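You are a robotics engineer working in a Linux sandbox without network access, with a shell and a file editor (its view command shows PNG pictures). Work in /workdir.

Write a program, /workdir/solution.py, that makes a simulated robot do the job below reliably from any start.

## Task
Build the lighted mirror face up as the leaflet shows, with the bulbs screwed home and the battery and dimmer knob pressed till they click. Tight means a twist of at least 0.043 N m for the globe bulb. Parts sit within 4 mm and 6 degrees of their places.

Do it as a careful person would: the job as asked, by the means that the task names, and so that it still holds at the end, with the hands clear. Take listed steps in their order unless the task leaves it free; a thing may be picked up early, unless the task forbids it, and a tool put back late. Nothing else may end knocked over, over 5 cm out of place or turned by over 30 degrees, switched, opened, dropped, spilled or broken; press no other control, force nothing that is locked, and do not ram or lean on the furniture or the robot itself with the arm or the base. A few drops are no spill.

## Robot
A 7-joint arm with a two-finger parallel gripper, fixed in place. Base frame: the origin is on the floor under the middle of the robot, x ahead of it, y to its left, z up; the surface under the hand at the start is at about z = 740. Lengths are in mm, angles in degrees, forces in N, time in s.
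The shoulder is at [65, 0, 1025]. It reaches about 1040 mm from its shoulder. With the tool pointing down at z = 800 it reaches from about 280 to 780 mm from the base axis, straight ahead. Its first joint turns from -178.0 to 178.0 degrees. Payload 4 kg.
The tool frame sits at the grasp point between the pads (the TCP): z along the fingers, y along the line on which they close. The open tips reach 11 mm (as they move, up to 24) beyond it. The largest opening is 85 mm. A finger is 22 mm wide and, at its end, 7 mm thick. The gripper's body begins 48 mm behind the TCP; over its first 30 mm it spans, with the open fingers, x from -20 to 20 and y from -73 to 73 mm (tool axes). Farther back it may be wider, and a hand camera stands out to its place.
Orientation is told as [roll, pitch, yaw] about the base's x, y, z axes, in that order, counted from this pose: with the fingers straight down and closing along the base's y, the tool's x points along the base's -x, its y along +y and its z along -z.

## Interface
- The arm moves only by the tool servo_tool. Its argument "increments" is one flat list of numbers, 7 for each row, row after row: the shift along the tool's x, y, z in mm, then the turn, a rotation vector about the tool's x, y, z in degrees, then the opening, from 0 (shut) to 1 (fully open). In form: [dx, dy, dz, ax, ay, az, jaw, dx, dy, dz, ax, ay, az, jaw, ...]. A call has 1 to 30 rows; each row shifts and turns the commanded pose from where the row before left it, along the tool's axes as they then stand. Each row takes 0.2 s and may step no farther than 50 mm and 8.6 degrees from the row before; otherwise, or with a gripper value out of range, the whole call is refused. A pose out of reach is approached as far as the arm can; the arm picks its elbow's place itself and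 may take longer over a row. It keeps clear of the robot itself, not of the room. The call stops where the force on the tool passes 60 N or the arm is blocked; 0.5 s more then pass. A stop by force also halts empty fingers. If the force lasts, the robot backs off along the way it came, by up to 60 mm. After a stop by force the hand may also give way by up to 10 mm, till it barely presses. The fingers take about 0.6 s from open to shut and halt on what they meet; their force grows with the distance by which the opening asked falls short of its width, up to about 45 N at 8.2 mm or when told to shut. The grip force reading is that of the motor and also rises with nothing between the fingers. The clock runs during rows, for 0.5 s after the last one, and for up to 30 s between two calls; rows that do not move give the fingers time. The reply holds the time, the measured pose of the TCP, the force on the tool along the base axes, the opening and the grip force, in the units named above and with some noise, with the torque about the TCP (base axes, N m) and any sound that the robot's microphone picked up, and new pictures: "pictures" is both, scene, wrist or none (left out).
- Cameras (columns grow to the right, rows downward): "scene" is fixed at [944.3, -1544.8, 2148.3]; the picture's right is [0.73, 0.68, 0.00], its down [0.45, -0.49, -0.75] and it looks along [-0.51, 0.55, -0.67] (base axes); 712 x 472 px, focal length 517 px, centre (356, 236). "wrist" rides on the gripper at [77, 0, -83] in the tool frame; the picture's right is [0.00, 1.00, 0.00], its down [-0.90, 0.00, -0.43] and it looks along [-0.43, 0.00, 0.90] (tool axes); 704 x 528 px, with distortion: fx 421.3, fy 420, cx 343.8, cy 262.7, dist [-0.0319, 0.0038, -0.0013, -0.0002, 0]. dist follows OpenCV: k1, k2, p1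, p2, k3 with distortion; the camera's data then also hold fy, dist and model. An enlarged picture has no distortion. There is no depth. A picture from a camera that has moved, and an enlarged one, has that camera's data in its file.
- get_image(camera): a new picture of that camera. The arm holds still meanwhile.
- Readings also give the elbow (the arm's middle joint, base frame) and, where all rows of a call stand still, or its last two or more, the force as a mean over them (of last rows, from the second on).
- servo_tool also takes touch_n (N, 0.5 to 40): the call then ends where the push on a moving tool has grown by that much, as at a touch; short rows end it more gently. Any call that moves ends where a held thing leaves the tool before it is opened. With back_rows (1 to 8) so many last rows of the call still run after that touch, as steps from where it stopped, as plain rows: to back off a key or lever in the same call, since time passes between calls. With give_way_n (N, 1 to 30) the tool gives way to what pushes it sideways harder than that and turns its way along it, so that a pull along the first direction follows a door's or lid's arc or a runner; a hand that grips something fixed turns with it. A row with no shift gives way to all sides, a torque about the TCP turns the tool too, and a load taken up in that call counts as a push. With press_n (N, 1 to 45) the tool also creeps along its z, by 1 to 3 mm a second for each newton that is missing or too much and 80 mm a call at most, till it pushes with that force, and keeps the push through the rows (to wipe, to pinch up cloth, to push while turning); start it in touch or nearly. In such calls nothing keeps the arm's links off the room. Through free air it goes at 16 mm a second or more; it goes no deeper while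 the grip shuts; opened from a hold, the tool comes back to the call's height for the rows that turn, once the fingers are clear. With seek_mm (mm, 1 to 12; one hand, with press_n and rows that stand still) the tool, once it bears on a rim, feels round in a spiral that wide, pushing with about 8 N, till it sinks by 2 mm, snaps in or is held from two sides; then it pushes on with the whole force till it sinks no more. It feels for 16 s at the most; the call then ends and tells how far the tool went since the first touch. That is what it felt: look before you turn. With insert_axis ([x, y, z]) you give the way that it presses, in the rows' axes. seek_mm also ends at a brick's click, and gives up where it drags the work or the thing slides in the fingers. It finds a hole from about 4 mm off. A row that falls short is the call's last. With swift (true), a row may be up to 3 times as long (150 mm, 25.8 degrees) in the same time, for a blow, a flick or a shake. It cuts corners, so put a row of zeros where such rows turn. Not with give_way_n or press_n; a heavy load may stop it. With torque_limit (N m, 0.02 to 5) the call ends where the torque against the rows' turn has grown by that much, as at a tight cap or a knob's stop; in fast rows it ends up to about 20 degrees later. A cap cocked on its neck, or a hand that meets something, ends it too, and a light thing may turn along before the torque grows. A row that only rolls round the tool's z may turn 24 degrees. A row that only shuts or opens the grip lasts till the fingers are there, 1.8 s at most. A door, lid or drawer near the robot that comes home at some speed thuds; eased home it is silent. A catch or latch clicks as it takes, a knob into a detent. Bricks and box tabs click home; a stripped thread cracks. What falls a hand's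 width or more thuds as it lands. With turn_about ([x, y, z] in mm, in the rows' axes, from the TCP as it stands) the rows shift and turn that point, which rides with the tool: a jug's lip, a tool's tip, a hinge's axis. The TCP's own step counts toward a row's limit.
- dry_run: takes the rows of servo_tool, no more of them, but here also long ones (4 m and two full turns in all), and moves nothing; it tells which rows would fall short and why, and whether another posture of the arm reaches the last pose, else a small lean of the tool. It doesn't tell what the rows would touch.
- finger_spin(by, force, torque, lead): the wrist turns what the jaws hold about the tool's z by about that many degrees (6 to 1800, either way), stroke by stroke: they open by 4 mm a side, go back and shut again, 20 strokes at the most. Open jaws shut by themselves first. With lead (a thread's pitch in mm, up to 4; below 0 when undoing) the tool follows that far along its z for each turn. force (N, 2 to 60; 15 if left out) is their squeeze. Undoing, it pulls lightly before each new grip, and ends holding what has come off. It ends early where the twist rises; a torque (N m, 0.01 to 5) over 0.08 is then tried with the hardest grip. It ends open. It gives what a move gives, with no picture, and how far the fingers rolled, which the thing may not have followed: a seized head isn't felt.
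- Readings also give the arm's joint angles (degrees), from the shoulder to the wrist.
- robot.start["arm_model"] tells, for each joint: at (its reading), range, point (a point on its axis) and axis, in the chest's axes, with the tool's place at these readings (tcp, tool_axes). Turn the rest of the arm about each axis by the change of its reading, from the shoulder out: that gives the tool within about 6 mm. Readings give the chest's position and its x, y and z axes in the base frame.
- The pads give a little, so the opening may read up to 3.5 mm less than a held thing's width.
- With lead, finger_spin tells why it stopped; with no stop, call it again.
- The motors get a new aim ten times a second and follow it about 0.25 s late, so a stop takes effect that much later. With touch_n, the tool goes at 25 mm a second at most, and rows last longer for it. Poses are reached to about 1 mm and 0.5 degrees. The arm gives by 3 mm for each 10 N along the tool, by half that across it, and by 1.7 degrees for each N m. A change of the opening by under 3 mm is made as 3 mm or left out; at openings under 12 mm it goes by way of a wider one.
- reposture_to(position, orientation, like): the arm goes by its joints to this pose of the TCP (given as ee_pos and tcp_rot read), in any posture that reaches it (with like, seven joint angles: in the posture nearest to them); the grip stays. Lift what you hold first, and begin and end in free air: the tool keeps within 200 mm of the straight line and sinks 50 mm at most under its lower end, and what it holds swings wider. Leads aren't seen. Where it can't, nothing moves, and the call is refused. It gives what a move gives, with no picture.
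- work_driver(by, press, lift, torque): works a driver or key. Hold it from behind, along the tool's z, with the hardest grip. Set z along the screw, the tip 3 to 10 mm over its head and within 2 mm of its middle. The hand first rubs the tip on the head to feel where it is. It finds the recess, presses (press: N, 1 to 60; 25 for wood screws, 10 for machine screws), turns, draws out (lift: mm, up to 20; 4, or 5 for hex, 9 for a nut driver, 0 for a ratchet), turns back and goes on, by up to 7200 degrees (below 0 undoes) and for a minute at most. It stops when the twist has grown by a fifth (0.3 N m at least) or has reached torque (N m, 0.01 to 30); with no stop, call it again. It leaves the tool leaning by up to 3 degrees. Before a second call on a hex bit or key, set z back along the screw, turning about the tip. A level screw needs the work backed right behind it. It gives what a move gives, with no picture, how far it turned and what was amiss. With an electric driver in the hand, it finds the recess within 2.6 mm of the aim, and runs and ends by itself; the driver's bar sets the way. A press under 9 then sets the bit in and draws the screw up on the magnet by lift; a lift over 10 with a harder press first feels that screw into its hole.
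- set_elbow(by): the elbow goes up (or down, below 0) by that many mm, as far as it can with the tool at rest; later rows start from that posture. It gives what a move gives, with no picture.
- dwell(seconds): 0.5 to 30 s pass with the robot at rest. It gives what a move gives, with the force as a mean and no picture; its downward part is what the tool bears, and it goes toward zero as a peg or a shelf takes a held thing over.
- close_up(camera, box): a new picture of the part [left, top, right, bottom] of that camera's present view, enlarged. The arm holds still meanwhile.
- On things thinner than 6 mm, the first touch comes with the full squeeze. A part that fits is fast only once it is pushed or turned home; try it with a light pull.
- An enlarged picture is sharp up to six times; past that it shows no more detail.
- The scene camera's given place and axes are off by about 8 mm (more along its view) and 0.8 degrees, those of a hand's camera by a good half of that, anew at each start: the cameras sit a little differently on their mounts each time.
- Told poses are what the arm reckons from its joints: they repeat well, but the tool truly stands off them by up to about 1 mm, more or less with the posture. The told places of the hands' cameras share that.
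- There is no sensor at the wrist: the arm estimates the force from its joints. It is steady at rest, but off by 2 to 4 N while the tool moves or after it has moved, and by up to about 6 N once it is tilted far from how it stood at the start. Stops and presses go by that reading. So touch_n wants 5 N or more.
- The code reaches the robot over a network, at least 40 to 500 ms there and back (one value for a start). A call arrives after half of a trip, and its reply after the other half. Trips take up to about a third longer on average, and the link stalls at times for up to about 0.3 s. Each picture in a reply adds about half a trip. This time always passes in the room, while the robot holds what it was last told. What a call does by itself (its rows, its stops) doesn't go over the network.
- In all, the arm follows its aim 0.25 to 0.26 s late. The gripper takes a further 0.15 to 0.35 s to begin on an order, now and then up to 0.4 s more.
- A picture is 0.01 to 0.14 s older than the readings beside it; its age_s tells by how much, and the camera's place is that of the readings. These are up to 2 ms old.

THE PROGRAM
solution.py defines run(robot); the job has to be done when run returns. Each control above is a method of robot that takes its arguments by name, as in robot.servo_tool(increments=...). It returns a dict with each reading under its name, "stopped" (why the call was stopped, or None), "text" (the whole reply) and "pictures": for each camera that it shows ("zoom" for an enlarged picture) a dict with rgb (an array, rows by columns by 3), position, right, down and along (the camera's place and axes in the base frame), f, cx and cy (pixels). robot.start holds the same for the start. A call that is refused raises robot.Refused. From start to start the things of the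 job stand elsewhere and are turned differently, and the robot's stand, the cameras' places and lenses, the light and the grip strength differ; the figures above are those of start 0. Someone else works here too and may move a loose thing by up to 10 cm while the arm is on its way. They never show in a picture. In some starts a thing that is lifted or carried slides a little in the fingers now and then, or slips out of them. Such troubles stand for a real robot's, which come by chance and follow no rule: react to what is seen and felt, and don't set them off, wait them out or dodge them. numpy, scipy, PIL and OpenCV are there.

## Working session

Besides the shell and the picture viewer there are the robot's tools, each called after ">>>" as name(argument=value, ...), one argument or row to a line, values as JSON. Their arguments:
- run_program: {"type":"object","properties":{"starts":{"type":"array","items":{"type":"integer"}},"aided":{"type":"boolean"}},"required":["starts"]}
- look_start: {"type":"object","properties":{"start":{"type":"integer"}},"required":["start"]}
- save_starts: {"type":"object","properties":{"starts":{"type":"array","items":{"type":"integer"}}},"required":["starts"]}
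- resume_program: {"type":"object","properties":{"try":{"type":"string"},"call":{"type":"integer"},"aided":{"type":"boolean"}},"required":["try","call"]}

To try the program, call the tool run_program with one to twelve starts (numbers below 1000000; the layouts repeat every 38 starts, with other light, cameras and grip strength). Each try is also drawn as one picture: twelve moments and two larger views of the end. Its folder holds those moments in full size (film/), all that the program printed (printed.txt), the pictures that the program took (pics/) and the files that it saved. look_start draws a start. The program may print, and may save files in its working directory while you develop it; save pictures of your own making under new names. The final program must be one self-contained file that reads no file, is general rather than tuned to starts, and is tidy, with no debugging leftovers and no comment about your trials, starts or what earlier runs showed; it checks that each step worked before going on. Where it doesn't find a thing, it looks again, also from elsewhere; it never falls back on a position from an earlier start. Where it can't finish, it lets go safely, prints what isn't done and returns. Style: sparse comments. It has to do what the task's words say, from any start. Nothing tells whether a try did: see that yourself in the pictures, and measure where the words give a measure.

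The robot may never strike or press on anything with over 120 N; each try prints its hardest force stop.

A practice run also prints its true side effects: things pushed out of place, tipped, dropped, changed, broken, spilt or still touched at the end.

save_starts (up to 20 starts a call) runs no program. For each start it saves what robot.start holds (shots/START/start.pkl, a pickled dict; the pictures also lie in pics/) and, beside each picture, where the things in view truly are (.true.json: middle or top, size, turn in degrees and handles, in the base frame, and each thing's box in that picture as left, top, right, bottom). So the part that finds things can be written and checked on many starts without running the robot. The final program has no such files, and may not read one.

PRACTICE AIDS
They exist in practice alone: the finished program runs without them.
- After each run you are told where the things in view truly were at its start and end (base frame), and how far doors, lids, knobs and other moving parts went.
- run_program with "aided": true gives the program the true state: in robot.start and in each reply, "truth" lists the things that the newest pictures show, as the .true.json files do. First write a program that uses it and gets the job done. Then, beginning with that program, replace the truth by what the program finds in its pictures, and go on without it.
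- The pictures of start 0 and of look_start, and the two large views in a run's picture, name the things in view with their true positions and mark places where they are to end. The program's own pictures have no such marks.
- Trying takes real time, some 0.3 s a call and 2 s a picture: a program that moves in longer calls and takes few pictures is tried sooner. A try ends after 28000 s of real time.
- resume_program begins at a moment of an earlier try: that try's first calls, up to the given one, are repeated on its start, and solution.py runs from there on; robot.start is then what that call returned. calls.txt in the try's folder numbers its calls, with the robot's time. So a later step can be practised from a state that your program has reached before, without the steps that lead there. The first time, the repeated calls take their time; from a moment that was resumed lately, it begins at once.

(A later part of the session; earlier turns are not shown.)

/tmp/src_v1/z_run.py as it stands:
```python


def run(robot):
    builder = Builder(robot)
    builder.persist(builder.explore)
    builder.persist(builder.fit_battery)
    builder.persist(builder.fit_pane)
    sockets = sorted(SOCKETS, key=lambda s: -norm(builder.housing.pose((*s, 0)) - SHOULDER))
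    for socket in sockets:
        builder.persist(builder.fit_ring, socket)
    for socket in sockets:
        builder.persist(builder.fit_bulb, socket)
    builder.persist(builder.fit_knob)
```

```bash
cd /workdir; cat src/f_bench.py src/g_handler.py
```

```text
# ---------------------------------------------------------------- moving and looking about the bench

SURVEY = [(-300, -20), (-190, -150), (10, -150), (190, -130), (380, -130), (400, 110), (220, 130)]
OUTSKIRTS = [(-30, 140), (-270, 150), (-480, 100), (-480, -150), (540, -130), (540, 100), (450, 280), (280, 290)]


class Bench:
    def __init__(self, robot):
        self.robot, self.arm = robot, Arm(robot)
        self.camera = Camera(self.arm.pose.inverse() @ camera_pose(robot.start['pictures']['wrist']))
        self.things, self.loose, self.built, self.held = [], [], [], None
        self.table, self.dropped = TABLE, False

    def but(self, *excluded):
        return [thing for thing in self.things if thing not in excluded]

    def gaps(self, poses, width, things, load=None):
        """For each tool pose, the least distance of the hand and its load from these things and the table."""
        spheres = gripper(width)
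        if load:
            spheres = np.r_[spheres, np.c_[load.pose(load.shape.spheres[:, :3]), load.shape.spheres[:, 3]]]
        points = np.array([pose(spheres[:, :3]) for pose in poses])
        least = (points[..., 2] - spheres[:, 3]).min(1) - self.table
        for thing in things:
            near = norm(points - thing.pose.p) < thing.shape.size + spheres[:, 3] + 40
            distances = np.full(near.shape, np.inf)
            distances[near] = thing.distance(points[near])
            least = np.minimum(least, (distances - spheres[:, 3]).min(1))
        return least

    def route(self, goal, then=()):
        """A clear path to the goal from which the poses `then` are in reach too, or None."""
        width = max(self.arm.width, self.arm.jaw)
        needed = min(25, self.gaps([self.arm.pose, goal], width, self.things, self.held).min() - 3)
        for rise in (0, 50, 110, 180):
            for path in self.arm.glides(goal, rise):
                halves = [Pose((a.p + b.p) / 2, b.R) for a, b in zip([self.arm.pose, *path], path)]
                if self.gaps(path + halves, width, self.things, self.held).min() > needed:
                    if self.arm.reaches([*path, *then]):
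                        return path

    def travel(self, *goals):
        """Go to the first of these poses that has a clear path."""
        for goal in goals:
            path = self.route(goal)
            if path:
                return self.follow(*path)
        raise Trouble('no clear path')

    def follow(self, *path, **options):
        if not self.arm.move(*path, **options):
            raise Trouble(self.arm.reply['stopped'] or 'a pose was out of reach')

    def snap(self):
        return View(self.robot.get_image(camera='wrist')['pictures']['wrist'], self.camera, self.arm.width)

    def aimed(self, spot, R, distance, rise=0.12):
        """The tool pose with these axes whose camera sees the spot a little above the picture's middle."""
        mount = self.camera.mount
        return Pose(spot - R @ (mount.p + distance * mount.R @ (0, -rise, 1)), R)

    def roomy(self, poses):
        return [p for p in poses if ease(p) > 3 and self.gaps([p], 85, self.things, self.held)[0] > 25]

    def look(self, spot, distance, swivel=0, lean=25):
        """A picture of the spot from above, or None if there is no place to take it from."""
        out = bearing(spot - SHOULDER)
        poses = [self.aimed(spot, hand(out + swivel, lean + more, out), distance * farther)
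                 for farther in (1, 1.2) for more in (0, 10, 20, -12, 30)]
        for pose in self.roomy(poses)[:3]:
            path = self.route(pose)
            if path:
                self.follow(*path)
                return self.snap()

    def close_looks(self, spot, thing):
        """Two pictures, from side by side, of a small thing at this spot."""
        out = bearing(spot - SHOULDER)
        around = disc(spot + 8 * Z, 16)
        for distance, swivel, lean in product((210, 260, 330), (0, -50, 50), (15, 28, 40, 52, 2)):
            middle = self.aimed(spot, hand(out + swivel, lean, out), distance)
            pair = sorted([middle.moved(s * 0.21 * distance * middle.R[:, 1]) for s in (1, -1)],
                          key=lambda p: norm(p.p - self.arm.pose.p))
            sight = np.concatenate([np.linspace(around, p(self.camera.mount.p), 24)[2:] for p in pair])
            if len(self.roomy(pair)) < 2 or any(t.distance(sight).min() < 0 for t in self.things if t is not thing):
                continue
            path = self.route(pair[0], pair[1:])
            if path:
                self.follow(*path)
                first = self.snap()
                self.follow(pair[1])
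                return [first, self.snap()]
        raise Trouble(f'no view of the {thing.shape.name}')

    def seek_housing(self):
        pictures = self.robot.start['pictures']
        guess = mat_middle([View(pictures[name], self.camera, 85) for name in ('scene', 'wrist')])
        spots = [r * toward(a) + TABLE * Z for a in range(-150, 180, 25) for r in (450, 680)]
        guess = self.arm.pose.p * (1, 1, 0) + TABLE * Z if guess is None else guess
        for spot in [guess, *sorted(spots, key=lambda s: norm(s - guess))]:
            view = self.look(spot, 400)
            housing = view and find_housing(view, TABLE + 46)
            if housing:
                return housing, view
        raise Trouble('the housing was not found')

    def explore(self):
        """Find the housing, calibrate the camera on it, and map what stands around it."""
        self.housing, first = self.seek_housing()
        self.housing.pose.R = turn(bearing(self.housing.pose.R[:, 0]) * Z)
        say('housing', self.housing.pose.p, bearing(self.housing.pose.R[:, 0]))
        self.things, self.loose = [self.housing], []
        views = [self.look(self.housing.pose.p, *how) for how in ((300, 80, 12), (290, 20, 35), (280, -30, 0), (300, -85, 20))]
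        views = [first, *filter(None, views)]
        for reach in (9, 4, 2):
            score = fit(self.housing, views, 10, (0.01, 0.01, 3), reach=reach, free_camera=True)
        if abs(self.housing.pose.p[2] - 46 - TABLE) < 3:
            self.housing.pose.p[2] = TABLE + 46
            for reach in (4, 2):
                score = fit(self.housing, views, (2, 2, 0.01), (0.01, 0.01, 1), reach=reach, free_camera=True)
        say('calibrated', score, self.housing.pose.p, self.camera.correction.p, turn_of(self.camera.correction.R))
        if score < 0.5 or len(views) < 4:
            raise Trouble('the camera could not be calibrated')
        self.camera.doubt, self.table = 0.6, self.housing.pose.p[2] - 46
        for view in views:
            view.mask_fingers(self.camera.doubt)
        self.frame = Pose(self.housing.pose.p * (1, 1, 0) + self.table * Z, self.housing.pose.R)
        self.things.append(Thing(LEAFLET, self.frame @ Pose((0, 140, 0), turn(60 * X))))
        views += self.survey(SURVEY)
        self.things.pop()
        self.tray = self.locate(TRAY, views, (255, 35, 21), 0, (-2, 0, 2))
        self.things.append(Thing(BOARD, self.tray.pose))
        self.locate(LEAFLET, views, (-20, 160, 3), 60, range(-12, 13, 2))
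        self.pane = self.locate(PANE, views, (-295, -25, 33), 0, range(-4, 5, 2))
        self.take_stock([first, *views[-len(SURVEY):]])
        for shape in KIT:
            while self.missing(shape) and self.search(shape, self.arm.pose.p, 1):
                pass

    def stock(self, shape):
        return [thing for thing in self.loose if thing.shape is shape]

    def missing(self, shape):
        return KIT[shape] - sum(thing.shape is shape for thing in [*self.things, self.held] if thing)

    def forget(self, thing):
        self.things.remove(thing)
        self.loose.remove(thing)

    def take_stock(self, views):
        """Bring the loose parts up to date with these pictures."""
        floors = [(self.frame, CELLS)]
        if self.dropped:
            floors += [(top.pose.moved(-6 * Z), grid(120, 60)[:, :2]) for top in (self.housing, self.pane)]
        for thing in list(self.loose):
            plain = [v for v in views if len(shown(thing, v, self.things)) > 0.8 * len(thing.outline(v.pose.p))]
            if plain and support(thing, plain, self.things, 1.5).mean() < 0.45:
                say('gone', self.told(thing))
                self.forget(thing)
        for shape in filter(self.missing, KIT):
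            found = find_small(shape, views, floors, self.things)[:self.missing(shape)]
            self.things += found
            self.loose += found
            say('found', *[self.told(t) for t in found])

    def search(self, shape, near, rounds):
        """Look around, from `near` outward, until one more part of this kind is known; tells whether it is."""
        near, wanted, views = self.frame.local(near)[:2], len(self.stock(shape)) + 1, []
        for swivel in (25, -45, 70)[:rounds]:
            for spot in sorted([near, near + (0, 50), *SURVEY, *OUTSKIRTS], key=lambda s: norm(s - near)):
                views = views[-1:] + self.survey([spot], swivel)
                self.take_stock(views)
                if len(self.stock(shape)) >= wanted:
                    return True
        return False

    def track(self, host, views, load=None):
        """Follow a small shift of the housing or tray; tells whether it was seen."""
        others, shifts = [*self.but(host), *filter(None, [load])], grid(5, 0.5)
        seen = Thing(host.shape, host.pose)
        seen.pose = seen.pose.moved(shifts[scan(seen, views, shifts, others).argmax()])
        score = fit(seen, views, (1, 1, 0.01), (0.01, 0.01, 0.2), others, reach=1.2)
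        say('track', host.shape.name, score, seen.pose.p - host.pose.p, self.told(seen))
        sure = score > 0.42 + 0.04 * norm(seen.pose(host.shape.edges[:, 0]) - host.pose(host.shape.edges[:, 0])).max().clip(0, 3)
        if sure:
            self.displace(host, seen.pose)
        return sure

    def displace(self, host, pose):
        change = pose @ host.pose.inverse()
        for thing in [host, *self.built * (host is self.housing)]:
            thing.pose = change @ thing.pose

    def overviews(self, thing, distance):
        looks = [self.look(thing.pose((x, -30, 0)), distance, swivel) for x, swivel in ((35, -20), (-35, 20))]
        if not any(looks):
            raise Trouble(f'no view of the {thing.shape.name}')
        return list(filter(None, looks))

    def refind(self, host):
        """Measure the housing or tray from above, wherever it has got to."""
        views = self.overviews(host, 360)
        if not self.track(host, views):
            top = self.pane if host is self.housing and self.pane in self.built else host
            seen, score = find_large(top.shape, views, top.pose, 120, range(-30, 31, 3), [])
            if score > 0.4:
                self.displace(host, Pose((*seen.pose.p[:2], host.pose.p[2]), turn(bearing(seen.pose.R[:, 0]) * Z)))
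            if not self.track(host, self.overviews(host, 300)):
                raise Trouble(f'the {host.shape.name} was not found again')

    def survey(self, spots, swivel=0):
        return list(filter(None, [self.look(self.frame((*spot, 0)), 365, swivel) for spot in spots]))

    def locate(self, shape, views, usual, slope, yaws):
        """Find a large thing, first near where it belongs beside the housing, then with new pictures farther around."""
        hint = self.frame @ Pose(usual, turn(slope * X))
        for reach in (60, 180):
            thing, score = find_large(shape, views, hint, reach, yaws, self.things)
            say(shape.name, score, self.frame.local(thing.pose.p), turn_of(hint.R.T @ thing.pose.R))
            if score > 0.4:
                self.things.append(thing)
                return thing
            views = views + self.survey([np.add(usual[:2], d) for d in ((-90, -40), (90, -40))], 30)
        raise Trouble(f'the {shape.name} was not found')



# ---------------------------------------------------------------- picking up and putting down

# Width between the pads, and how far the TCP stays behind the part's origin.
GRIPS = {BATTERY: (45, 17.5), RING: (35, 20), KNOB: (26, 20), BULB: (37.6, 9)}
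STANDOFF, HOVER = 45, 28


class Hold:
    """A way to hold a part: the tool's pose in the part's frame, with the pads closing along the part's y."""

    def __init__(self, width, height, lean, side, cost, level=0):
        R = hand(side, lean)
        self.tool, self.width, self.cost = Pose(level * Z - height * R[:, 2], R), width, cost


def holds(shape, leans, sides=(0, 180), ups=(0, 2.5)):
    width, height = GRIPS[shape]
    return [Hold(width, height + up, lean, side, lean / 6 + up / 2 + 2 * (shape is BULB and side == 0 and lean > 0))
            for lean in leans for side in sides for up in ups + (6,) * (shape is BULB)]


def any_holds(shape):
    if shape is not BULB:
        return holds(shape, (0, 12, 24))
    askew = holds(BULB, (45, 68, 90), (0, 180, 28, -28, 152, -152), (9,))
    by_the_cap = [Hold(13.4, height, lean, side, 20, -37) for height in (15, 19) for lean in (68, 90) for side in (0, 180)]
    return holds(BULB, (0, 22, 45, 68, 90, 112)) + askew + by_the_cap


def spun(shape, pose):
    """The poses in which the part looks the same."""
    return [pose @ Pose(R=turn(a * Z)) for a in range(0, 360, 180 if shape is BATTERY else 15)]


def strain(tool):
    """A cost for poses near the arm's limits."""
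    return max(0, 8 - ease(tool)) / 2 + max(0, abs(roll(tool)) - 100) / 15 + angle(tool.R[:, 2], -Z) / 25


def reachable(*tools):
    return all(ease(tool) > 0 for tool in tools) and abs(roll(tools[0])) < 165


class Handler(Bench):
    def landings(self, shape, tool_in_part, width, goals, things):
        """The tool poses that bring the part to one of these goals, with their costs, the best first."""
        tools = [(pose @ tool_in_part, goal) for goal in goals for pose in spun(shape, goal)]
        tools = [(tool, goal) for tool, goal in tools if tool.R[2, 2] < -0.3 and reachable(tool, tool.moved((HOVER + 10) * Z))]
        if not tools:
            return []
        gaps = self.gaps([tool.moved(4 * Z) for tool, _ in tools], width + 9, things)
        return sorted([(strain(tool) - min(gap, 16) / 3, tool, goal) for (tool, goal), gap in zip(tools, gaps) if gap > 1],
                      key=lambda landing: landing[0])

    def approaches(self, thing, hold, things):
        """The tool poses and openings from which the part can be taken this way, with their costs."""
        tools = [pose @ hold.tool for pose in spun(thing.shape, thing.pose)]
        tools = [tool for tool in tools if tool.R[2, 2] < -0.4 and reachable(tool, tool.back(STANDOFF), tool.moved(STANDOFF * Z))]
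        found = []
        for spare in (15, 8) if tools else ():
            jaw = hold.width + spare
            lowest = np.minimum(self.gaps(tools, hold.width, things), self.gaps(tools, jaw, [*things, thing]))
            beside = np.min([self.gaps([tool.back(d).moved(4 * Z) for tool in tools], jaw, things) for d in (0, 14, 30)], 0)
            found += [(hold.cost + strain(tool) - min(gap, 7) - spare / 5, tool, jaw)
                      for tool, low, gap in zip(tools, lowest, beside) if low > 0.7 and gap > 1.5]
        return found

    def plans(self, thing, ways, goals, things=None):
        """Grasps that can bring the part to one of these goals: (cost, hold, tool pose, opening), the best first."""
        things, found = [t for t in things or self.things if t is not thing], []
        for hold in ways:
            approaches = self.approaches(thing, hold, things)
            landings = approaches and self.landings(thing.shape, hold.tool, hold.width, goals, things)
            found += [(cost + landings[0][0], hold, tool, jaw) for cost, tool, jaw in approaches if landings]
        return sorted(found, key=lambda plan: plan[0])

    def inspect(self, thing):
        """Measure a loose part anew from close by."""
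        views = self.close_looks(thing.pose.p, thing)
        if not refine(thing, views, self.things, 16, 6):
            self.forget(thing)
            self.take_stock(views)
            raise Trouble(f'the {thing.shape.name} is not where it was')
        say('inspected', self.told(thing))
        self.take_stock(views)

    def pick(self, thing, plans):
        for _, hold, tool, jaw in plans[:12]:
            path = self.route(tool.back(STANDOFF), [tool])
            if path:
                break
        else:
            raise Trouble(f'no way to take the {thing.shape.name}')
        self.arm.jaw = jaw
        self.follow(*path)
        view, planned = self.snap(), tool @ hold.tool.inverse()
        seen = Thing(thing.shape, planned)
        score = fit(seen, [view], (2, 2, 0.7), (1, 1, 2 if thing.shape is BATTERY else 0.01), self.but(thing), reach=3)
        say('pick', self.told(seen), score, 'moved', seen.pose.p - planned.p, 'lean', angle(hold.tool.R[:, 2], -Z), 'jaw', jaw, 'roll', roll(tool), 'ease', ease(tool))
        if score < 0.45 or norm(seen.pose.p - planned.p) > 4:
            self.inspect(thing)
            raise Trouble(f'the {thing.shape.name} has moved')
        tool = seen.pose @ hold.tool
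        self.follow(tool.back(28))
        self.arm.move(tool, step=5, touch_n=8)
        if norm(self.arm.pose.p - tool.p) > 3:
            self.back_off()
            self.inspect(thing)
            raise Trouble(f'the fingers were stopped on their way to the {thing.shape.name}')
        self.held = Thing(thing.shape, self.arm.pose.inverse() @ seen.pose)
        self.held.pose.p[1] = 0
        self.forget(thing)
        self.arm.grip(hold.width - 6.5)
        say('gripped', self.arm.width, self.held.pose.p)
        if abs(self.arm.width - hold.width) > 3:
            self.release()
            raise Trouble(f'the {thing.shape.name} was not gripped')
        self.carry(self.arm.pose.moved(STANDOFF * Z), step=15)

    def carry(self, *path, **options):
        self.follow(*path, **options)
        if not self.arm.holding:
            raise Trouble(f'the {self.held.shape.name} slipped out')

    def back_off(self, distance=STANDOFF):
        self.arm.move(self.arm.pose.back(distance), step=15)

    def release(self, spare=10):
        """Let go; returns the part at the pose in which it was left."""
        thing, self.held = Thing(self.held.shape, self.arm.pose @ self.held.pose), None
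        if self.gaps([self.arm.pose], self.arm.width, self.things) < 2:
            self.arm.move(self.arm.pose.moved(3 * Z))
        self.arm.grip(self.arm.width + spare)
        self.back_off()
        return thing

    def see_held(self, view):
        """Measure how the part sits between the pads; returns it in the base frame."""
        shape, expected = self.held.shape, view.tool @ self.held.pose
        slides = grid(10, 1)[:, (0, 2, 1)] @ view.tool.R.T
        slide = slides[(scan(Thing(shape, expected), [view], slides) - 0.01 * norm(slides)).argmax()]
        stayed, slid = Thing(shape, expected), Thing(shape, expected.moved(slide))
        loose = 2 if shape is BULB else 0.5
        scores = (fit(stayed, [view], (0.7, 0.5, 0.7), (loose, 1.5, 0.5), reach=1.5),
                  fit(slid, [view], (3, 0.5, 3), (loose, 6, 0.5), reach=3) - 0.08)
        best = (stayed, slid)[np.argmax(scores)]
        say('in hand', self.told(best), np.array(scores), 'change', view.tool.local(best.pose.p) - self.held.pose.p, turn_of(expected.R.T @ best.pose.R))
        if max(scores) > 0.35:
            self.held.pose = view.tool.inverse() @ best.pose
        return Thing(shape, view.tool @ self.held.pose)

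    def bring(self, goals, height):
        """Carry the part to `height` over the handiest of these goals; returns that goal, spun to suit the hand."""
        tool_in_part = self.held.pose.inverse()
        for _, tool, goal in self.landings(self.held.shape, tool_in_part, self.arm.width, goals, self.things)[:12]:
            hover = tool.moved(height * Z)
            lookouts = [self.aimed(goal.p - 12 * Z, tool.R, distance, 0.35) for distance in (175, 205)]
            lookouts = [pose for pose in lookouts if ease(pose) > 0 and self.gaps([pose], self.arm.width, self.things, self.held) > 15]
            first = [*lookouts, hover.moved(20 * Z)][0]
            path = self.route(first, [hover, tool])
            if path:
                self.carry(*path)
                return tool @ self.held.pose
        raise Trouble(f'no way to put the {self.held.shape.name} in its place')

    def insert(self, host, seats, depth):
        """Lower the held part into one of these seats on `host`, which it enters `depth` mm before it rests."""
        def above(height):
            return (host.pose @ seat).moved(height * Z) @ self.held.pose.inverse()

        for _ in range(3):
            seat = host.pose.inverse() @ self.bring([host.pose @ seat for seat in seats], depth + HOVER)
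            views = [self.snap()]
            self.track(host, views, self.see_held(views[0]))
            self.carry(above(depth + HOVER))
            views.append(self.snap())
            if not self.track(host, views, self.see_held(views[1])):
                self.refind(host)
                continue
            self.carry(above(depth + 14), step=10)
            self.carry(above(depth + 4), step=5)
            say('entry', (self.arm.pose.p - above(depth + 4).p))
            short = np.clip(3.5 - self.gaps([above(0)], self.arm.width, self.things)[0], 0, depth / 3)
            self.arm.move(above(short - 1), step=3, touch_n=7)
            say('lowered', (self.arm.pose.p - above(0).p), bool(self.arm.reply['stopped']), self.arm.reply['wrist_force'])
            if self.arm.holding and self.arm.pose.p[2] > above(depth / 2).p[2]:
                self.arm.stay(10, press_n=9, seek_mm=3, insert_axis=(-Z @ self.arm.pose.R).tolist())
                say('SOUGHT', (self.arm.pose.p - above(0).p), self.arm.reply['stopped'])
            if self.arm.holding and self.arm.pose.p[2] < above(depth / 2).p[2]:
                return
            self.carry(self.arm.pose.moved(HOVER * Z), step=10)
        raise Trouble(f'the {self.held.shape.name} did not go in')

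    def free_holes(self):
        seats = [Pose(np.add(hole, 22 * Z)) for hole in TRAY_HOLES]
        return [seat for seat in seats if all(t.distance(self.tray.pose(seat.p[None])) > 24 for t in self.loose)]

    def free_spots(self, shape):
        """Resting poses on open stretches of the mat."""
        spots = self.frame([(u, v, 25) for u in range(190, 400, 20) for v in range(-140, -60, 20)])
        room = np.min([t.distance(spots) for t in [self.tray, *self.loose]], 0)
        spots = spots[np.argsort(norm(spots - SHOULDER) / 40 - np.minimum(room, 70))[:3]]
        if shape is not BULB:
            return [Pose(spot - 11 * Z, self.frame.R) for spot in spots]
        return [Pose(spot, turn((bearing(SHOULDER - spot) + d) * Z) @ turn(68 * Y)) for spot in spots for d in (-40, 0, 40)]

    def lay_down(self):
        goal = self.bring(self.free_spots(self.held.shape), HOVER)
        self.see_held(self.snap())
        tool = goal @ self.held.pose.inverse()
        self.carry(tool.moved(8 * Z), step=20)
        self.arm.move(tool.moved(-1.5 * Z), step=3, touch_n=5)
        return self.leave()

    def stand_in_tray(self):
        self.insert(self.tray, self.free_holes(), 13)
        return self.leave()

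    def leave(self):
        thing = self.release()
        self.things.append(thing)
        self.loose.append(thing)
        self.inspect(thing)
        return thing
```

```bash
cd /workdir; cat src/h_builder.py src/z_run.py; cat dev/debug.py
```

```text
# ---------------------------------------------------------------- building the mirror

TORQUE, PITCH = 0.08, 2.8


class Seat:
    """A part's place: the height of its origin when home, when merely put in, and as it first meets the housing."""

    def __init__(self, shape, at, home, rest, entry, leans):
        self.shape, self.leans, self.travel, self.depth = shape, leans, rest - home, entry - rest
        self.home, self.rest = Pose((*at, home)), Pose((*at, rest))
        self.part = Thing(shape, None)


def flat(yaw, dip):
    """Tool axes in the pane's frame: the pads above and below it, the fingers along y turned by `yaw` and dipped."""
    along = toward(90 - yaw)
    return turn(-dip * X) @ np.c_[np.cross(-Z, along), -Z, along]


def at_edge(x, yaw, dip, above, depth=0):
    """A tool pose at the pane's lower front edge."""
    R = flat(yaw, dip)
    return Pose((x, -110, -PANE_THICKNESS) + R @ (0, -above, depth), R)


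def tipped(pose, y, degrees):
    """The pane's pose with its front raised about the line across its underside at y."""
    pivot = Pose((0, y, -PANE_THICKNESS))
    return pose @ pivot @ Pose(R=turn(-degrees * X)) @ pivot.inverse()


def stroke(centre, heading, lean, sweep):
    """Leaning tool poses that turn a globe clockwise about the vertical."""
    return [Pose(centre - (sweep - a) * PITCH / 360 * Z, hand(heading + a, lean, heading + a)).back(GRIPS[BULB][1])
            for a in np.linspace(sweep, -sweep, 13)]


def rolled(a, b):
    """How far the hand turns clockwise from pose a to pose b."""
    return wrap(bearing(a.R[:, 1]) - bearing(b.R[:, 1]))


class Builder(Handler):
    def fetch(self, shape, ways, goals):
        """Pick up the part of this kind that is easiest to bring to the goals."""
        if not self.stock(shape) and not self.search(shape, self.arm.pose.p, 3):
            raise Trouble(f'a {shape.name} was not found')
        for _ in range(4):
            parts = sorted(self.stock(shape), key=lambda t: norm(t.pose.p - SHOULDER))
            for thing in parts:
                plans = self.plans(thing, ways, goals)
                if plans:
                    return self.pick(thing, plans)
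            if not any(self.shift(thing) for thing in parts):
                break
        raise Trouble(f'no way to take a {shape.name}')

    def shift(self, thing):
        """Move a part to where it is easier to take, a bulb into the tray if it can; tells whether there was a way."""
        say('shift', self.told(thing))
        if thing.shape is BULB:
            holes = [self.tray.pose @ hole for hole in self.free_holes()]
            plans = self.plans(thing, holds(BULB, (20, 32, 44), sides=(180,)), holes)
            if plans:
                self.pick(thing, plans)
                return self.stand_in_tray()
        plans = self.plans(thing, any_holds(thing.shape), self.free_spots(thing.shape))
        if plans:
            self.pick(thing, plans)
            return self.lay_down()

    def height_in(self, seat, views):
        """How far above its home these pictures show a part in the seat, or None if they show none."""
        home, others = self.housing.pose @ seat.home, self.but(seat.part)
        tries = [Thing(seat.shape, home.moved(z * Z)) for z in np.arange(0, seat.travel + 2, 1.5)]
        seen = max(tries, key=lambda t: evidence(t, views, others, 0.6))
        score = fit(seen, views, (0.7, 0.7, 1.5), 0.5, others, reach=2)
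        if seat.shape in (BATTERY, KNOB):
            score = confirmed(seen, views, others)
        off = home.local(seen.pose.p)
        say('in seat', self.told(seen), score, agreement(seen, views, others), off)
        if score > 0.45 and norm(off[:2]) < 3 and abs(off[2] - seat.travel / 2) < seat.travel / 2 + 3:
            return off[2]

    def measure(self, seat, view):
        """The part's height above its home, from this picture or else from closer looks; None if it isn't there."""
        height = view and self.height_in(seat, [view])
        if height is None:
            views = self.close_looks(self.housing.pose(seat.rest.p + 12 * Z), seat.part)
            if not self.track(self.housing, views):
                self.refind(self.housing)
                views = self.close_looks(self.housing.pose(seat.rest.p + 12 * Z), seat.part)
            height = self.height_in(seat, views)
        self.things, self.built = self.but(seat.part), [thing for thing in self.built if thing is not seat.part]
        if height is not None:
            self.count_in(seat, height)
        elif seat.shape is RING:
            self.find_cocked(seat, views)
        return height

    def find_cocked(self, seat, views):
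        """Count a ring that hangs askew on its socket among the loose parts."""
        top = self.housing.pose(seat.home.p + 12 * Z)
        poses = [Pose(top, turn(tilt * toward(way))) for tilt in (18, 36) for way in range(0, 360, 30)]
        ring = Thing(RING, best_fit(RING, [*poses, Pose(top + 7 * Z)], views, self.things, 9))
        say('cocked', self.told(ring), agreement(ring, views, self.things))
        if agreement(ring, views, self.things) > 0.5:
            self.things.append(ring)
            self.loose.append(ring)

    def count_in(self, seat, height):
        seat.part.pose = self.housing.pose @ seat.home.moved(height * Z)
        self.things.append(seat.part)
        self.built.append(seat.part)

    def install(self, seat):
        shape, height = seat.shape, None
        if seat.part in self.things or self.missing(shape):
            height = self.measure(seat, self.look(self.housing.pose(seat.rest.p), 230))
        if height is None:
            self.fetch(shape, holds(shape, seat.leans), [self.housing.pose @ seat.rest])
            self.arm.clicks = 0
            self.insert(self.housing, [seat.rest], seat.depth)
            self.release()
            self.count_in(seat, seat.travel)
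            height = self.measure(seat, self.snap())
        if height is not None and shape is not RING:
            self.screw_home(seat.part) if shape is BULB else self.press_home(seat.part)
            height = self.measure(seat, self.snap())
        if height is None:
            self.dropped = True
            raise Trouble(f'the {shape.name} is not in its place')
        if height > 2.5:
            raise Trouble(f'the {shape.name} is not home')

    def fit_bulb(self, seat, ring, done):
        if seat.part not in self.things:
            self.install(ring)
        self.install(seat)
        self.housing.shape = housing_with(done)

    def press_home(self, part):
        """Push on the part with shut fingers until it has clicked."""
        top, out = part.pose(8 * Z), bearing(part.pose.p - SHOULDER)
        tools = [Pose(top, hand(out + swivel, lean, out)).back(fingertip(0)) for lean in (0, 8, 16) for swivel in (0, 40, -40)]
        tool = next((tool for tool in tools if ease(tool.moved(15 * Z)) > 6), tools[-1])
        self.arm.grip(0)
        self.travel(tool.moved(15 * Z))
        self.arm.move(tool.moved(-5 * Z), step=3, touch_n=6)
        say('touched', self.arm.pose.p - tool.p)
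        aim = self.arm.pose
        for advance in (6, 3, 3, *[1.5] * 14):
            aim, start = aim.moved(-advance * Z), aim
            pushed, force = self.arm.move(aim, step=2, start=start), self.arm.reply['wrist_force'][2]
            say('   pressed', self.arm.pose.p - tool.p, self.arm.reply['wrist_force'])
            if not pushed or force > (20 if self.arm.clicks else 51):
                break
        self.arm.move(self.arm.pose.moved(60 * Z), step=15)
        self.arm.grip(70)
        if not self.arm.clicks:
            raise Trouble(f'the {part.shape.name} did not click')

    def screw_home(self, bulb):
        centre, others = bulb.pose.p, self.but(bulb)
        out, self.arm.jaw = bearing(centre - SHOULDER), GRIPS[BULB][0] + 12
        upright = Pose(centre + GRIPS[BULB][1] * Z, hand(out))
        path = ease(upright.back(32)) > 2 and self.route(upright.back(32), [upright])
        if path:
            self.follow(*path)
            self.follow(upright, step=8, touch_n=10)
            return self.spin()
        for lean, sweep, swivel in product((14, 22, 30, 38), (45, 35), (0, 15, -15)):
            poses = stroke(centre, out + swivel, lean, sweep)
            lowest = [pose.moved(-8 * Z) for pose in poses]
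            if min(map(ease, [poses[0].back(32), *poses, *lowest])) > 3 and self.gaps(lowest, self.arm.jaw, others).min() > 2:
                path = self.route(poses[0].back(32), poses[::3])
                if path:
                    say('wind', lean, sweep, swivel)
                    self.follow(*path)
                    self.follow(poses[0], step=8, touch_n=10)
                    return self.wind(centre, out + swivel, lean, sweep)
        raise Trouble('no way to turn the bulb')

    def spin(self):
        stops = 0
        for _ in range(7):
            reply = self.arm.note(self.robot.finger_spin(by=400, force=15, torque=TORQUE, lead=PITCH))
            say('spin', reply['stopped'], reply['fingers rolled'], self.arm.pose.p, self.arm.width)
            stops = ('twist' in (reply['stopped'] or '')) * (1 + stops * (reply['fingers rolled'] < 60))
            if stops == 2:
                break
        self.back_off()
        if stops < 2:
            raise Trouble('the bulb did not come tight')

    def wind(self, centre, heading, lean, sweep):
        """Screw in a bulb that the hand can only reach leaning, until two strokes in a row meet its resistance."""
        width, lowest, turned, stops, aim = GRIPS[BULB][0], self.housing.pose.p[2] + GLOBE_HOME, 0, 0, None
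        while stops < 2 and turned < 4 * 360:
            poses = stroke(np.r_[centre[:2], max(centre[2] - turned * PITCH / 360, lowest)], heading, lean, sweep)
            if aim:
                self.follow(*[pose for pose in poses[:0:-1] if rolled(pose, aim) > 3], poses[0], start=aim)
            self.arm.grip(width - 3.5)
            say('   grip', self.arm.width, self.arm.reply['gripper_force'], self.arm.pose.p - poses[0].p)
            free = self.arm.move(*poses[1:], start=poses[0], torque_limit=0.25)
            aim = poses[-1] if free else self.arm.pose
            say('   stroke', free, rolled(poses[0], aim), turned, self.arm.reply['moment'], self.arm.reply['wrist_force'])
            turned += max(rolled(poses[0], aim), 20)
            stops = (not free) * (1 + stops * (rolled(poses[0], aim) < 45))
            self.arm.grip(width + 12)
        self.back_off()

    def pane_moves(self, x, yaw):
        """The tool's poses to pinch the pane, lift it, hang it on the far sockets and let its front down."""
        pane, grip, seat = self.pane.pose, at_edge(x, yaw, 0, 1.5), self.housing.pose.moved(PANE_THICKNESS * Z)
        pinch = pane @ at_edge(x, yaw, 27, 9)
        lifted = tipped(pane, 72 if pane.p[2] > seat.p[2] - 5 else 49, 11) @ grip
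        hung = tipped(seat.moved(SOCKET_TOP * Z), 68, 8) @ grip
        raised = Pose(lifted.p * (1, 1, 0) + (hung.p[2] + 25) * Z, turn((bearing(pane.R[:, 0]) - bearing(seat.R[:, 0])) * Z) @ hung.R)
        lowering = [seat.moved(z * Z) @ at_edge(x, yaw, dip, 11, depth)
                    for z, dip, depth in ((22, 27, 0), (14, 35, -12), (-3, 35, -14), (-3, 35, -60))]
        return [pinch.back(STANDOFF).moved(70 * Z), pinch.back(STANDOFF), pinch], [lifted, raised], hung, lowering

    def pane_plans(self, *ignored):
        found, things = [], self.but(self.pane, self.housing, *ignored)
        for x, yaw in product((-30, -55, -5, 20), (15, 22, 30, 38, 45, 8)):
            pinch, lift, hung, lowering = self.pane_moves(x, yaw)
            room = min(ease(pose) for pose in [*pinch, *lift, hung, *lowering])
            gap = min(self.gaps([*pinch, *lowering], 22, things).min(), self.gaps([*lift, hung], 3, things).min())
            if room > 0 and gap > 1:
                found.append((abs(x + 30) / 20 + abs(yaw - 15) / 10 - min(room, 12) / 2 - min(gap, 6), x, yaw))
        return [plan[1:] for plan in sorted(found)]

    def clear_way(self):
        """Move the parts that the pane would shut in or that lie where the hand must pass."""
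        seated = Thing(PANE, self.housing.pose.moved(PANE_THICKNESS * Z))
        for thing in list(self.loose):
            if thing in self.loose and thing.gap(seated) < 40:
                ways, spots = any_holds(thing.shape), self.free_spots(thing.shape)
                if thing.gap(seated) < 3 or not self.plans(thing, ways, spots, [*self.but(self.pane), seated]):
                    self.shift(thing)
        for _ in range(4):
            if self.pane_plans():
                return
            nearest = sorted(self.loose, key=lambda t: min(norm(t.pose.p - p.pose((-50, -160, 0))) for p in (seated, self.pane)))
            if not any(self.shift(thing) for thing in sorted(nearest[:4], key=lambda t: not self.pane_plans(t))):
                break
        raise Trouble('no way to bring the pane')

    def see_pane(self):
        """Measure the pane from above; tells whether it is down on the housing."""
        views = self.overviews(self.pane, 290)
        score = fit(self.pane, views, (4, 4, 10), 2, self.but(self.housing), reach=5)
        if score < 0.45:
            views = self.overviews(self.pane, 380)
            levels = (self.table + 33, *self.housing.pose.p[2] + PANE_THICKNESS + np.array([0, SOCKET_TOP]))
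            hints = [Pose((*self.pane.pose.p[:2], z), self.housing.pose.R) for z in levels]
            seen, score = max((find_large(PANE, views, hint, 120, range(-24, 25, 3), []) for hint in hints), key=lambda f: f[1])
            if score < 0.4:
                raise Trouble('the pane was not found again')
            self.pane.pose = seen.pose
        off = self.housing.pose.local(self.pane.pose.p) - PANE_THICKNESS * Z
        say('pane', self.told(self.pane), score, off)
        if norm(off) < 60:
            self.track(self.housing, views)
            off = self.housing.pose.local(self.pane.pose.p) - PANE_THICKNESS * Z
        return norm(off) < 3.5 and angle(self.pane.pose.R[:, 2], Z) < 2.5

    def fit_pane(self):
        if norm(self.pane.pose.p - self.housing.pose.p) > 60:
            self.clear_way()
        if not self.see_pane():
            self.hang_pane()
            if not self.see_pane():
                raise Trouble('the pane is not down on the housing')
        self.pane.pose = Pose((*self.pane.pose.p[:2], self.housing.pose.p[2] + PANE_THICKNESS), self.housing.pose.R)
        self.built.append(self.pane)

    def hang_pane(self):
        self.arm.jaw = 22
        for x, yaw in self.pane_plans():
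            pinch, lift, hung, lowering = self.pane_moves(x, yaw)
            path = self.route(pinch[0], [*pinch[1:], *lift, hung, *lowering])
            if path:
                break
        else:
            raise Trouble('no way to take the pane')
        say('pane plan', x, yaw)
        self.follow(*path)
        self.follow(pinch[1], step=30)
        seen = Thing(PANE, self.pane.pose)
        score = fit(seen, [self.snap()], 1, 0.3, self.but(self.pane), reach=2)
        say('pane edge', score, seen.pose.p - self.pane.pose.p)
        self.follow(pinch[2], step=10, touch_n=10)
        self.arm.grip(0)
        try:
            self.follow(lift[0], step=3, sweep=1.5, start=pinch[2])
            self.follow(lift[1], step=8, sweep=2, start=lift[0])
            say('lifted', self.arm.width, self.arm.reply['joint angles'], self.arm.pose.p - lift[1].p, self.arm.reply['wrist_force'])
            if not self.arm.holding:
                raise Trouble('the pane was not gripped')
            self.follow(hung.moved(20 * Z), step=20)
            self.follow(hung.moved(6 * Z), step=6)
            self.follow(hung.moved(-7 * Z), step=3)
        except Trouble:
            self.abandon_pane(x, yaw)
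            raise
        bent = norm(turn_of(self.arm.pose.R @ hung.R.T))
        say('probe', bent, turn_of(self.arm.pose.R @ hung.R.T) @ self.housing.pose.R, self.arm.pose.p - hung.moved(-7 * Z).p)
        missed = bent > 0.75
        last = hung.moved((0 if missed else -14) * Z)
        self.follow(last, step=3, start=hung.moved(-7 * Z))
        self.arm.jaw = 22
        if missed:
            lowering = [lowering[0], lowering[0].back(60)]
        self.pane.pose = self.housing.pose.moved((PANE_THICKNESS + SOCKET_TOP * missed) * Z)
        self.follow(*lowering[:-1], step=3, sweep=3, start=last)
        self.follow(lowering[-1], step=10, start=lowering[-2])
        self.follow(self.arm.pose.moved(100 * Z))
        self.arm.jaw = 85

    def abandon_pane(self, x, yaw):
        """Set the pane down where it is, if it is still held, and draw the hand away."""
        if self.arm.holding:
            self.arm.move(self.arm.pose.moved(-90 * Z), step=4, touch_n=8)
        self.pane.pose = Pose((self.arm.pose @ at_edge(x, yaw, 0, 1.5).inverse()).p, self.housing.pose.R)
        self.arm.grip(22)
        self.back_off(60)

    def recover(self):
        """After a mishap: raise the hand, put down what it holds, and look for what it has lost."""
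        self.arm.move(self.arm.pose.moved(30 * Z), step=15)
        if self.held and self.arm.holding:
            shape, tool = self.held.shape, self.held.pose.inverse()
            holes = [self.tray.pose @ hole for hole in self.free_holes() if shape is BULB]
            self.stand_in_tray() if self.landings(shape, tool, self.arm.width, holes, self.things) else self.lay_down()
        elif self.held:
            lost, self.held, self.dropped = self.held, None, True
            self.arm.jaw = 85
            self.search(lost.shape, self.arm.pose(lost.pose.p), 1)

    def persist(self, step, *arguments):
        """Do a step, trying again after each mishap; returns what kept it from being done, or None."""
        trouble = None
        for _ in range(8):
            try:
                if trouble:
                    self.recover()
                return step(*arguments)
            except (Trouble, self.robot.Refused) as mishap:
                say('TROUBLE', step.__name__, mishap)
                trouble = mishap
        return trouble

    def steps(self):
        yield 'finding the kit', self.explore
        yield 'the battery', self.install, Seat(BATTERY, POCKET, -10, 2, 8, (0, 12))
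        yield 'the pane', self.fit_pane
        sockets = sorted(SOCKETS, key=lambda s: -norm(self.housing.pose((*s, 0)) - SHOULDER))
        rings = [Seat(RING, socket, 10, 10, 29, (0, 12, 24)) for socket in sockets]
        for i, ring in enumerate(rings):
            yield f'ring {i + 1}', self.install, ring
        for i, ring in enumerate(rings):
            yield f'bulb {i + 1}', self.fit_bulb, Seat(BULB, sockets[i], GLOBE_HOME, 52.5, 57.5, (0, 15, 28)), ring, sockets[:i + 1]
        yield 'the knob', self.install, Seat(KNOB, SHAFT, 11, 13, 20, (0, 12, 24))

    def withdraw(self):
        if self.held and self.arm.holding:
            self.persist(self.recover)
        if self.held and self.arm.holding:
            self.arm.move(self.arm.pose.moved(-300 * Z), step=5, touch_n=6)
            self.release()
        self.arm.move(self.arm.pose.back(40), self.arm.pose.back(40).moved(60 * Z), step=20)


def run(robot):
    builder = Builder(robot)
    for name, *step in builder.steps():
        say('=====', name, builder.arm.reply['clock'])
        trouble = builder.persist(*step)
        if trouble:
            print(f'Not done: {name} and all that follows it in the leaflet ({trouble}).')
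            break
    else:
        print('The mirror is built.')
    builder.withdraw()

import pickle, sys, time, traceback
np.set_printoptions(suppress=True, precision=2, linewidth=200)
LOG = open('log.txt', 'w'); CALLS = []; TRUTH = []; RESUME = None
def say(*a):
    print(f'[{len(CALLS)}]', *[round(float(x), 2) if isinstance(x, (float, np.floating)) else x for x in a], file=LOG, flush=True)
class Recorder:
    def __init__(s, robot):
        s.robot, s.start, s.Refused, s.old = robot, robot.start, robot.Refused, []
        if RESUME: s.start, s.old = pickle.load(open(f'/workdir/runs/{RESUME[0]}/calls.pkl', 'rb')); s.old = s.old[:RESUME[1]]
    def live(s, name, k):
        if len(CALLS) >= len(s.old): return getattr(s.robot, name)(**k)
        n, _, o, who = s.old[len(CALLS)]; assert n == name, (len(CALLS), n, name, who)
        if o is None: raise s.Refused()
        return {**o, 'pictures': {n: {**p, 'rgb': cv2.imdecode(p['rgb'], 1)} for n, p in o['pictures'].items()}}
    def __getattr__(s, name):
        def call(**k):
            who = [f.name for f in traceback.extract_stack()[:-1]][-5:]
            try: o = s.live(name, k)
            except s.Refused as e:
                CALLS.append((name, k, None, who)); say('REFUSED', name, e); raise
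            c = dict(o); c['pictures'] = {n: {**p, 'rgb': cv2.imencode('.png', p['rgb'])[1]} for n, p in o.get('pictures', {}).items()}
            if name != 'get_image': c.pop('truth', None)
            elif 'truth' in o: TRUTH[:] = o['truth']
            CALLS.append((name, k, c, who))
            if o.get('stopped') and 'as much as' not in o['stopped'] and 'twist' not in o['stopped']: say('STOPPED', o['stopped'])
            if 'heard' in o['text']: say('HEARD', [l for l in o['text'].split('\n') if 'heard' in l])
            if 'out of reach' in o['text'] and name != 'dry_run': say('REACH', [l for l in o['text'].split('\n') if 'out of reach' in l])
            return o
        return call
_run = run
def run(robot):
    t = time.time()
    try: _run(Recorder(robot))
    finally:
        say('real time', time.time() - t, 'cpu', time.process_time())
        pickle.dump((dict(robot.start), CALLS), open('calls.pkl', 'wb'))
def _told(self, th):
    key = {'battery': 'pack'}.get(th.shape.name, th.shape.name); c = th.pose((0, 0, {'bulb': -8, 'pane': -1.5}.get(th.shape.name, 0)))
    where = f"{th.shape.name}@{np.round(self.frame.local(th.pose.p)).astype(int)} t{angle(th.pose.R[:, 2], Z):.0f}"
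    t = min([t for t in TRUTH if t['name'].endswith(key)], key=lambda t: norm(c - t['centre']), default=None)
    if t is None or norm(c - t['centre']) > 30: return where
    return where + f"/{t['tilt']} err{np.round(c - t['centre'], 1)}" + (f" yaw{wrap(2 * (bearing(th.pose.R[:, 0]) - t['yaw'])) / 2:.1f}" if key in ('pack', 'pane') else '')
Bench.told = _told
```

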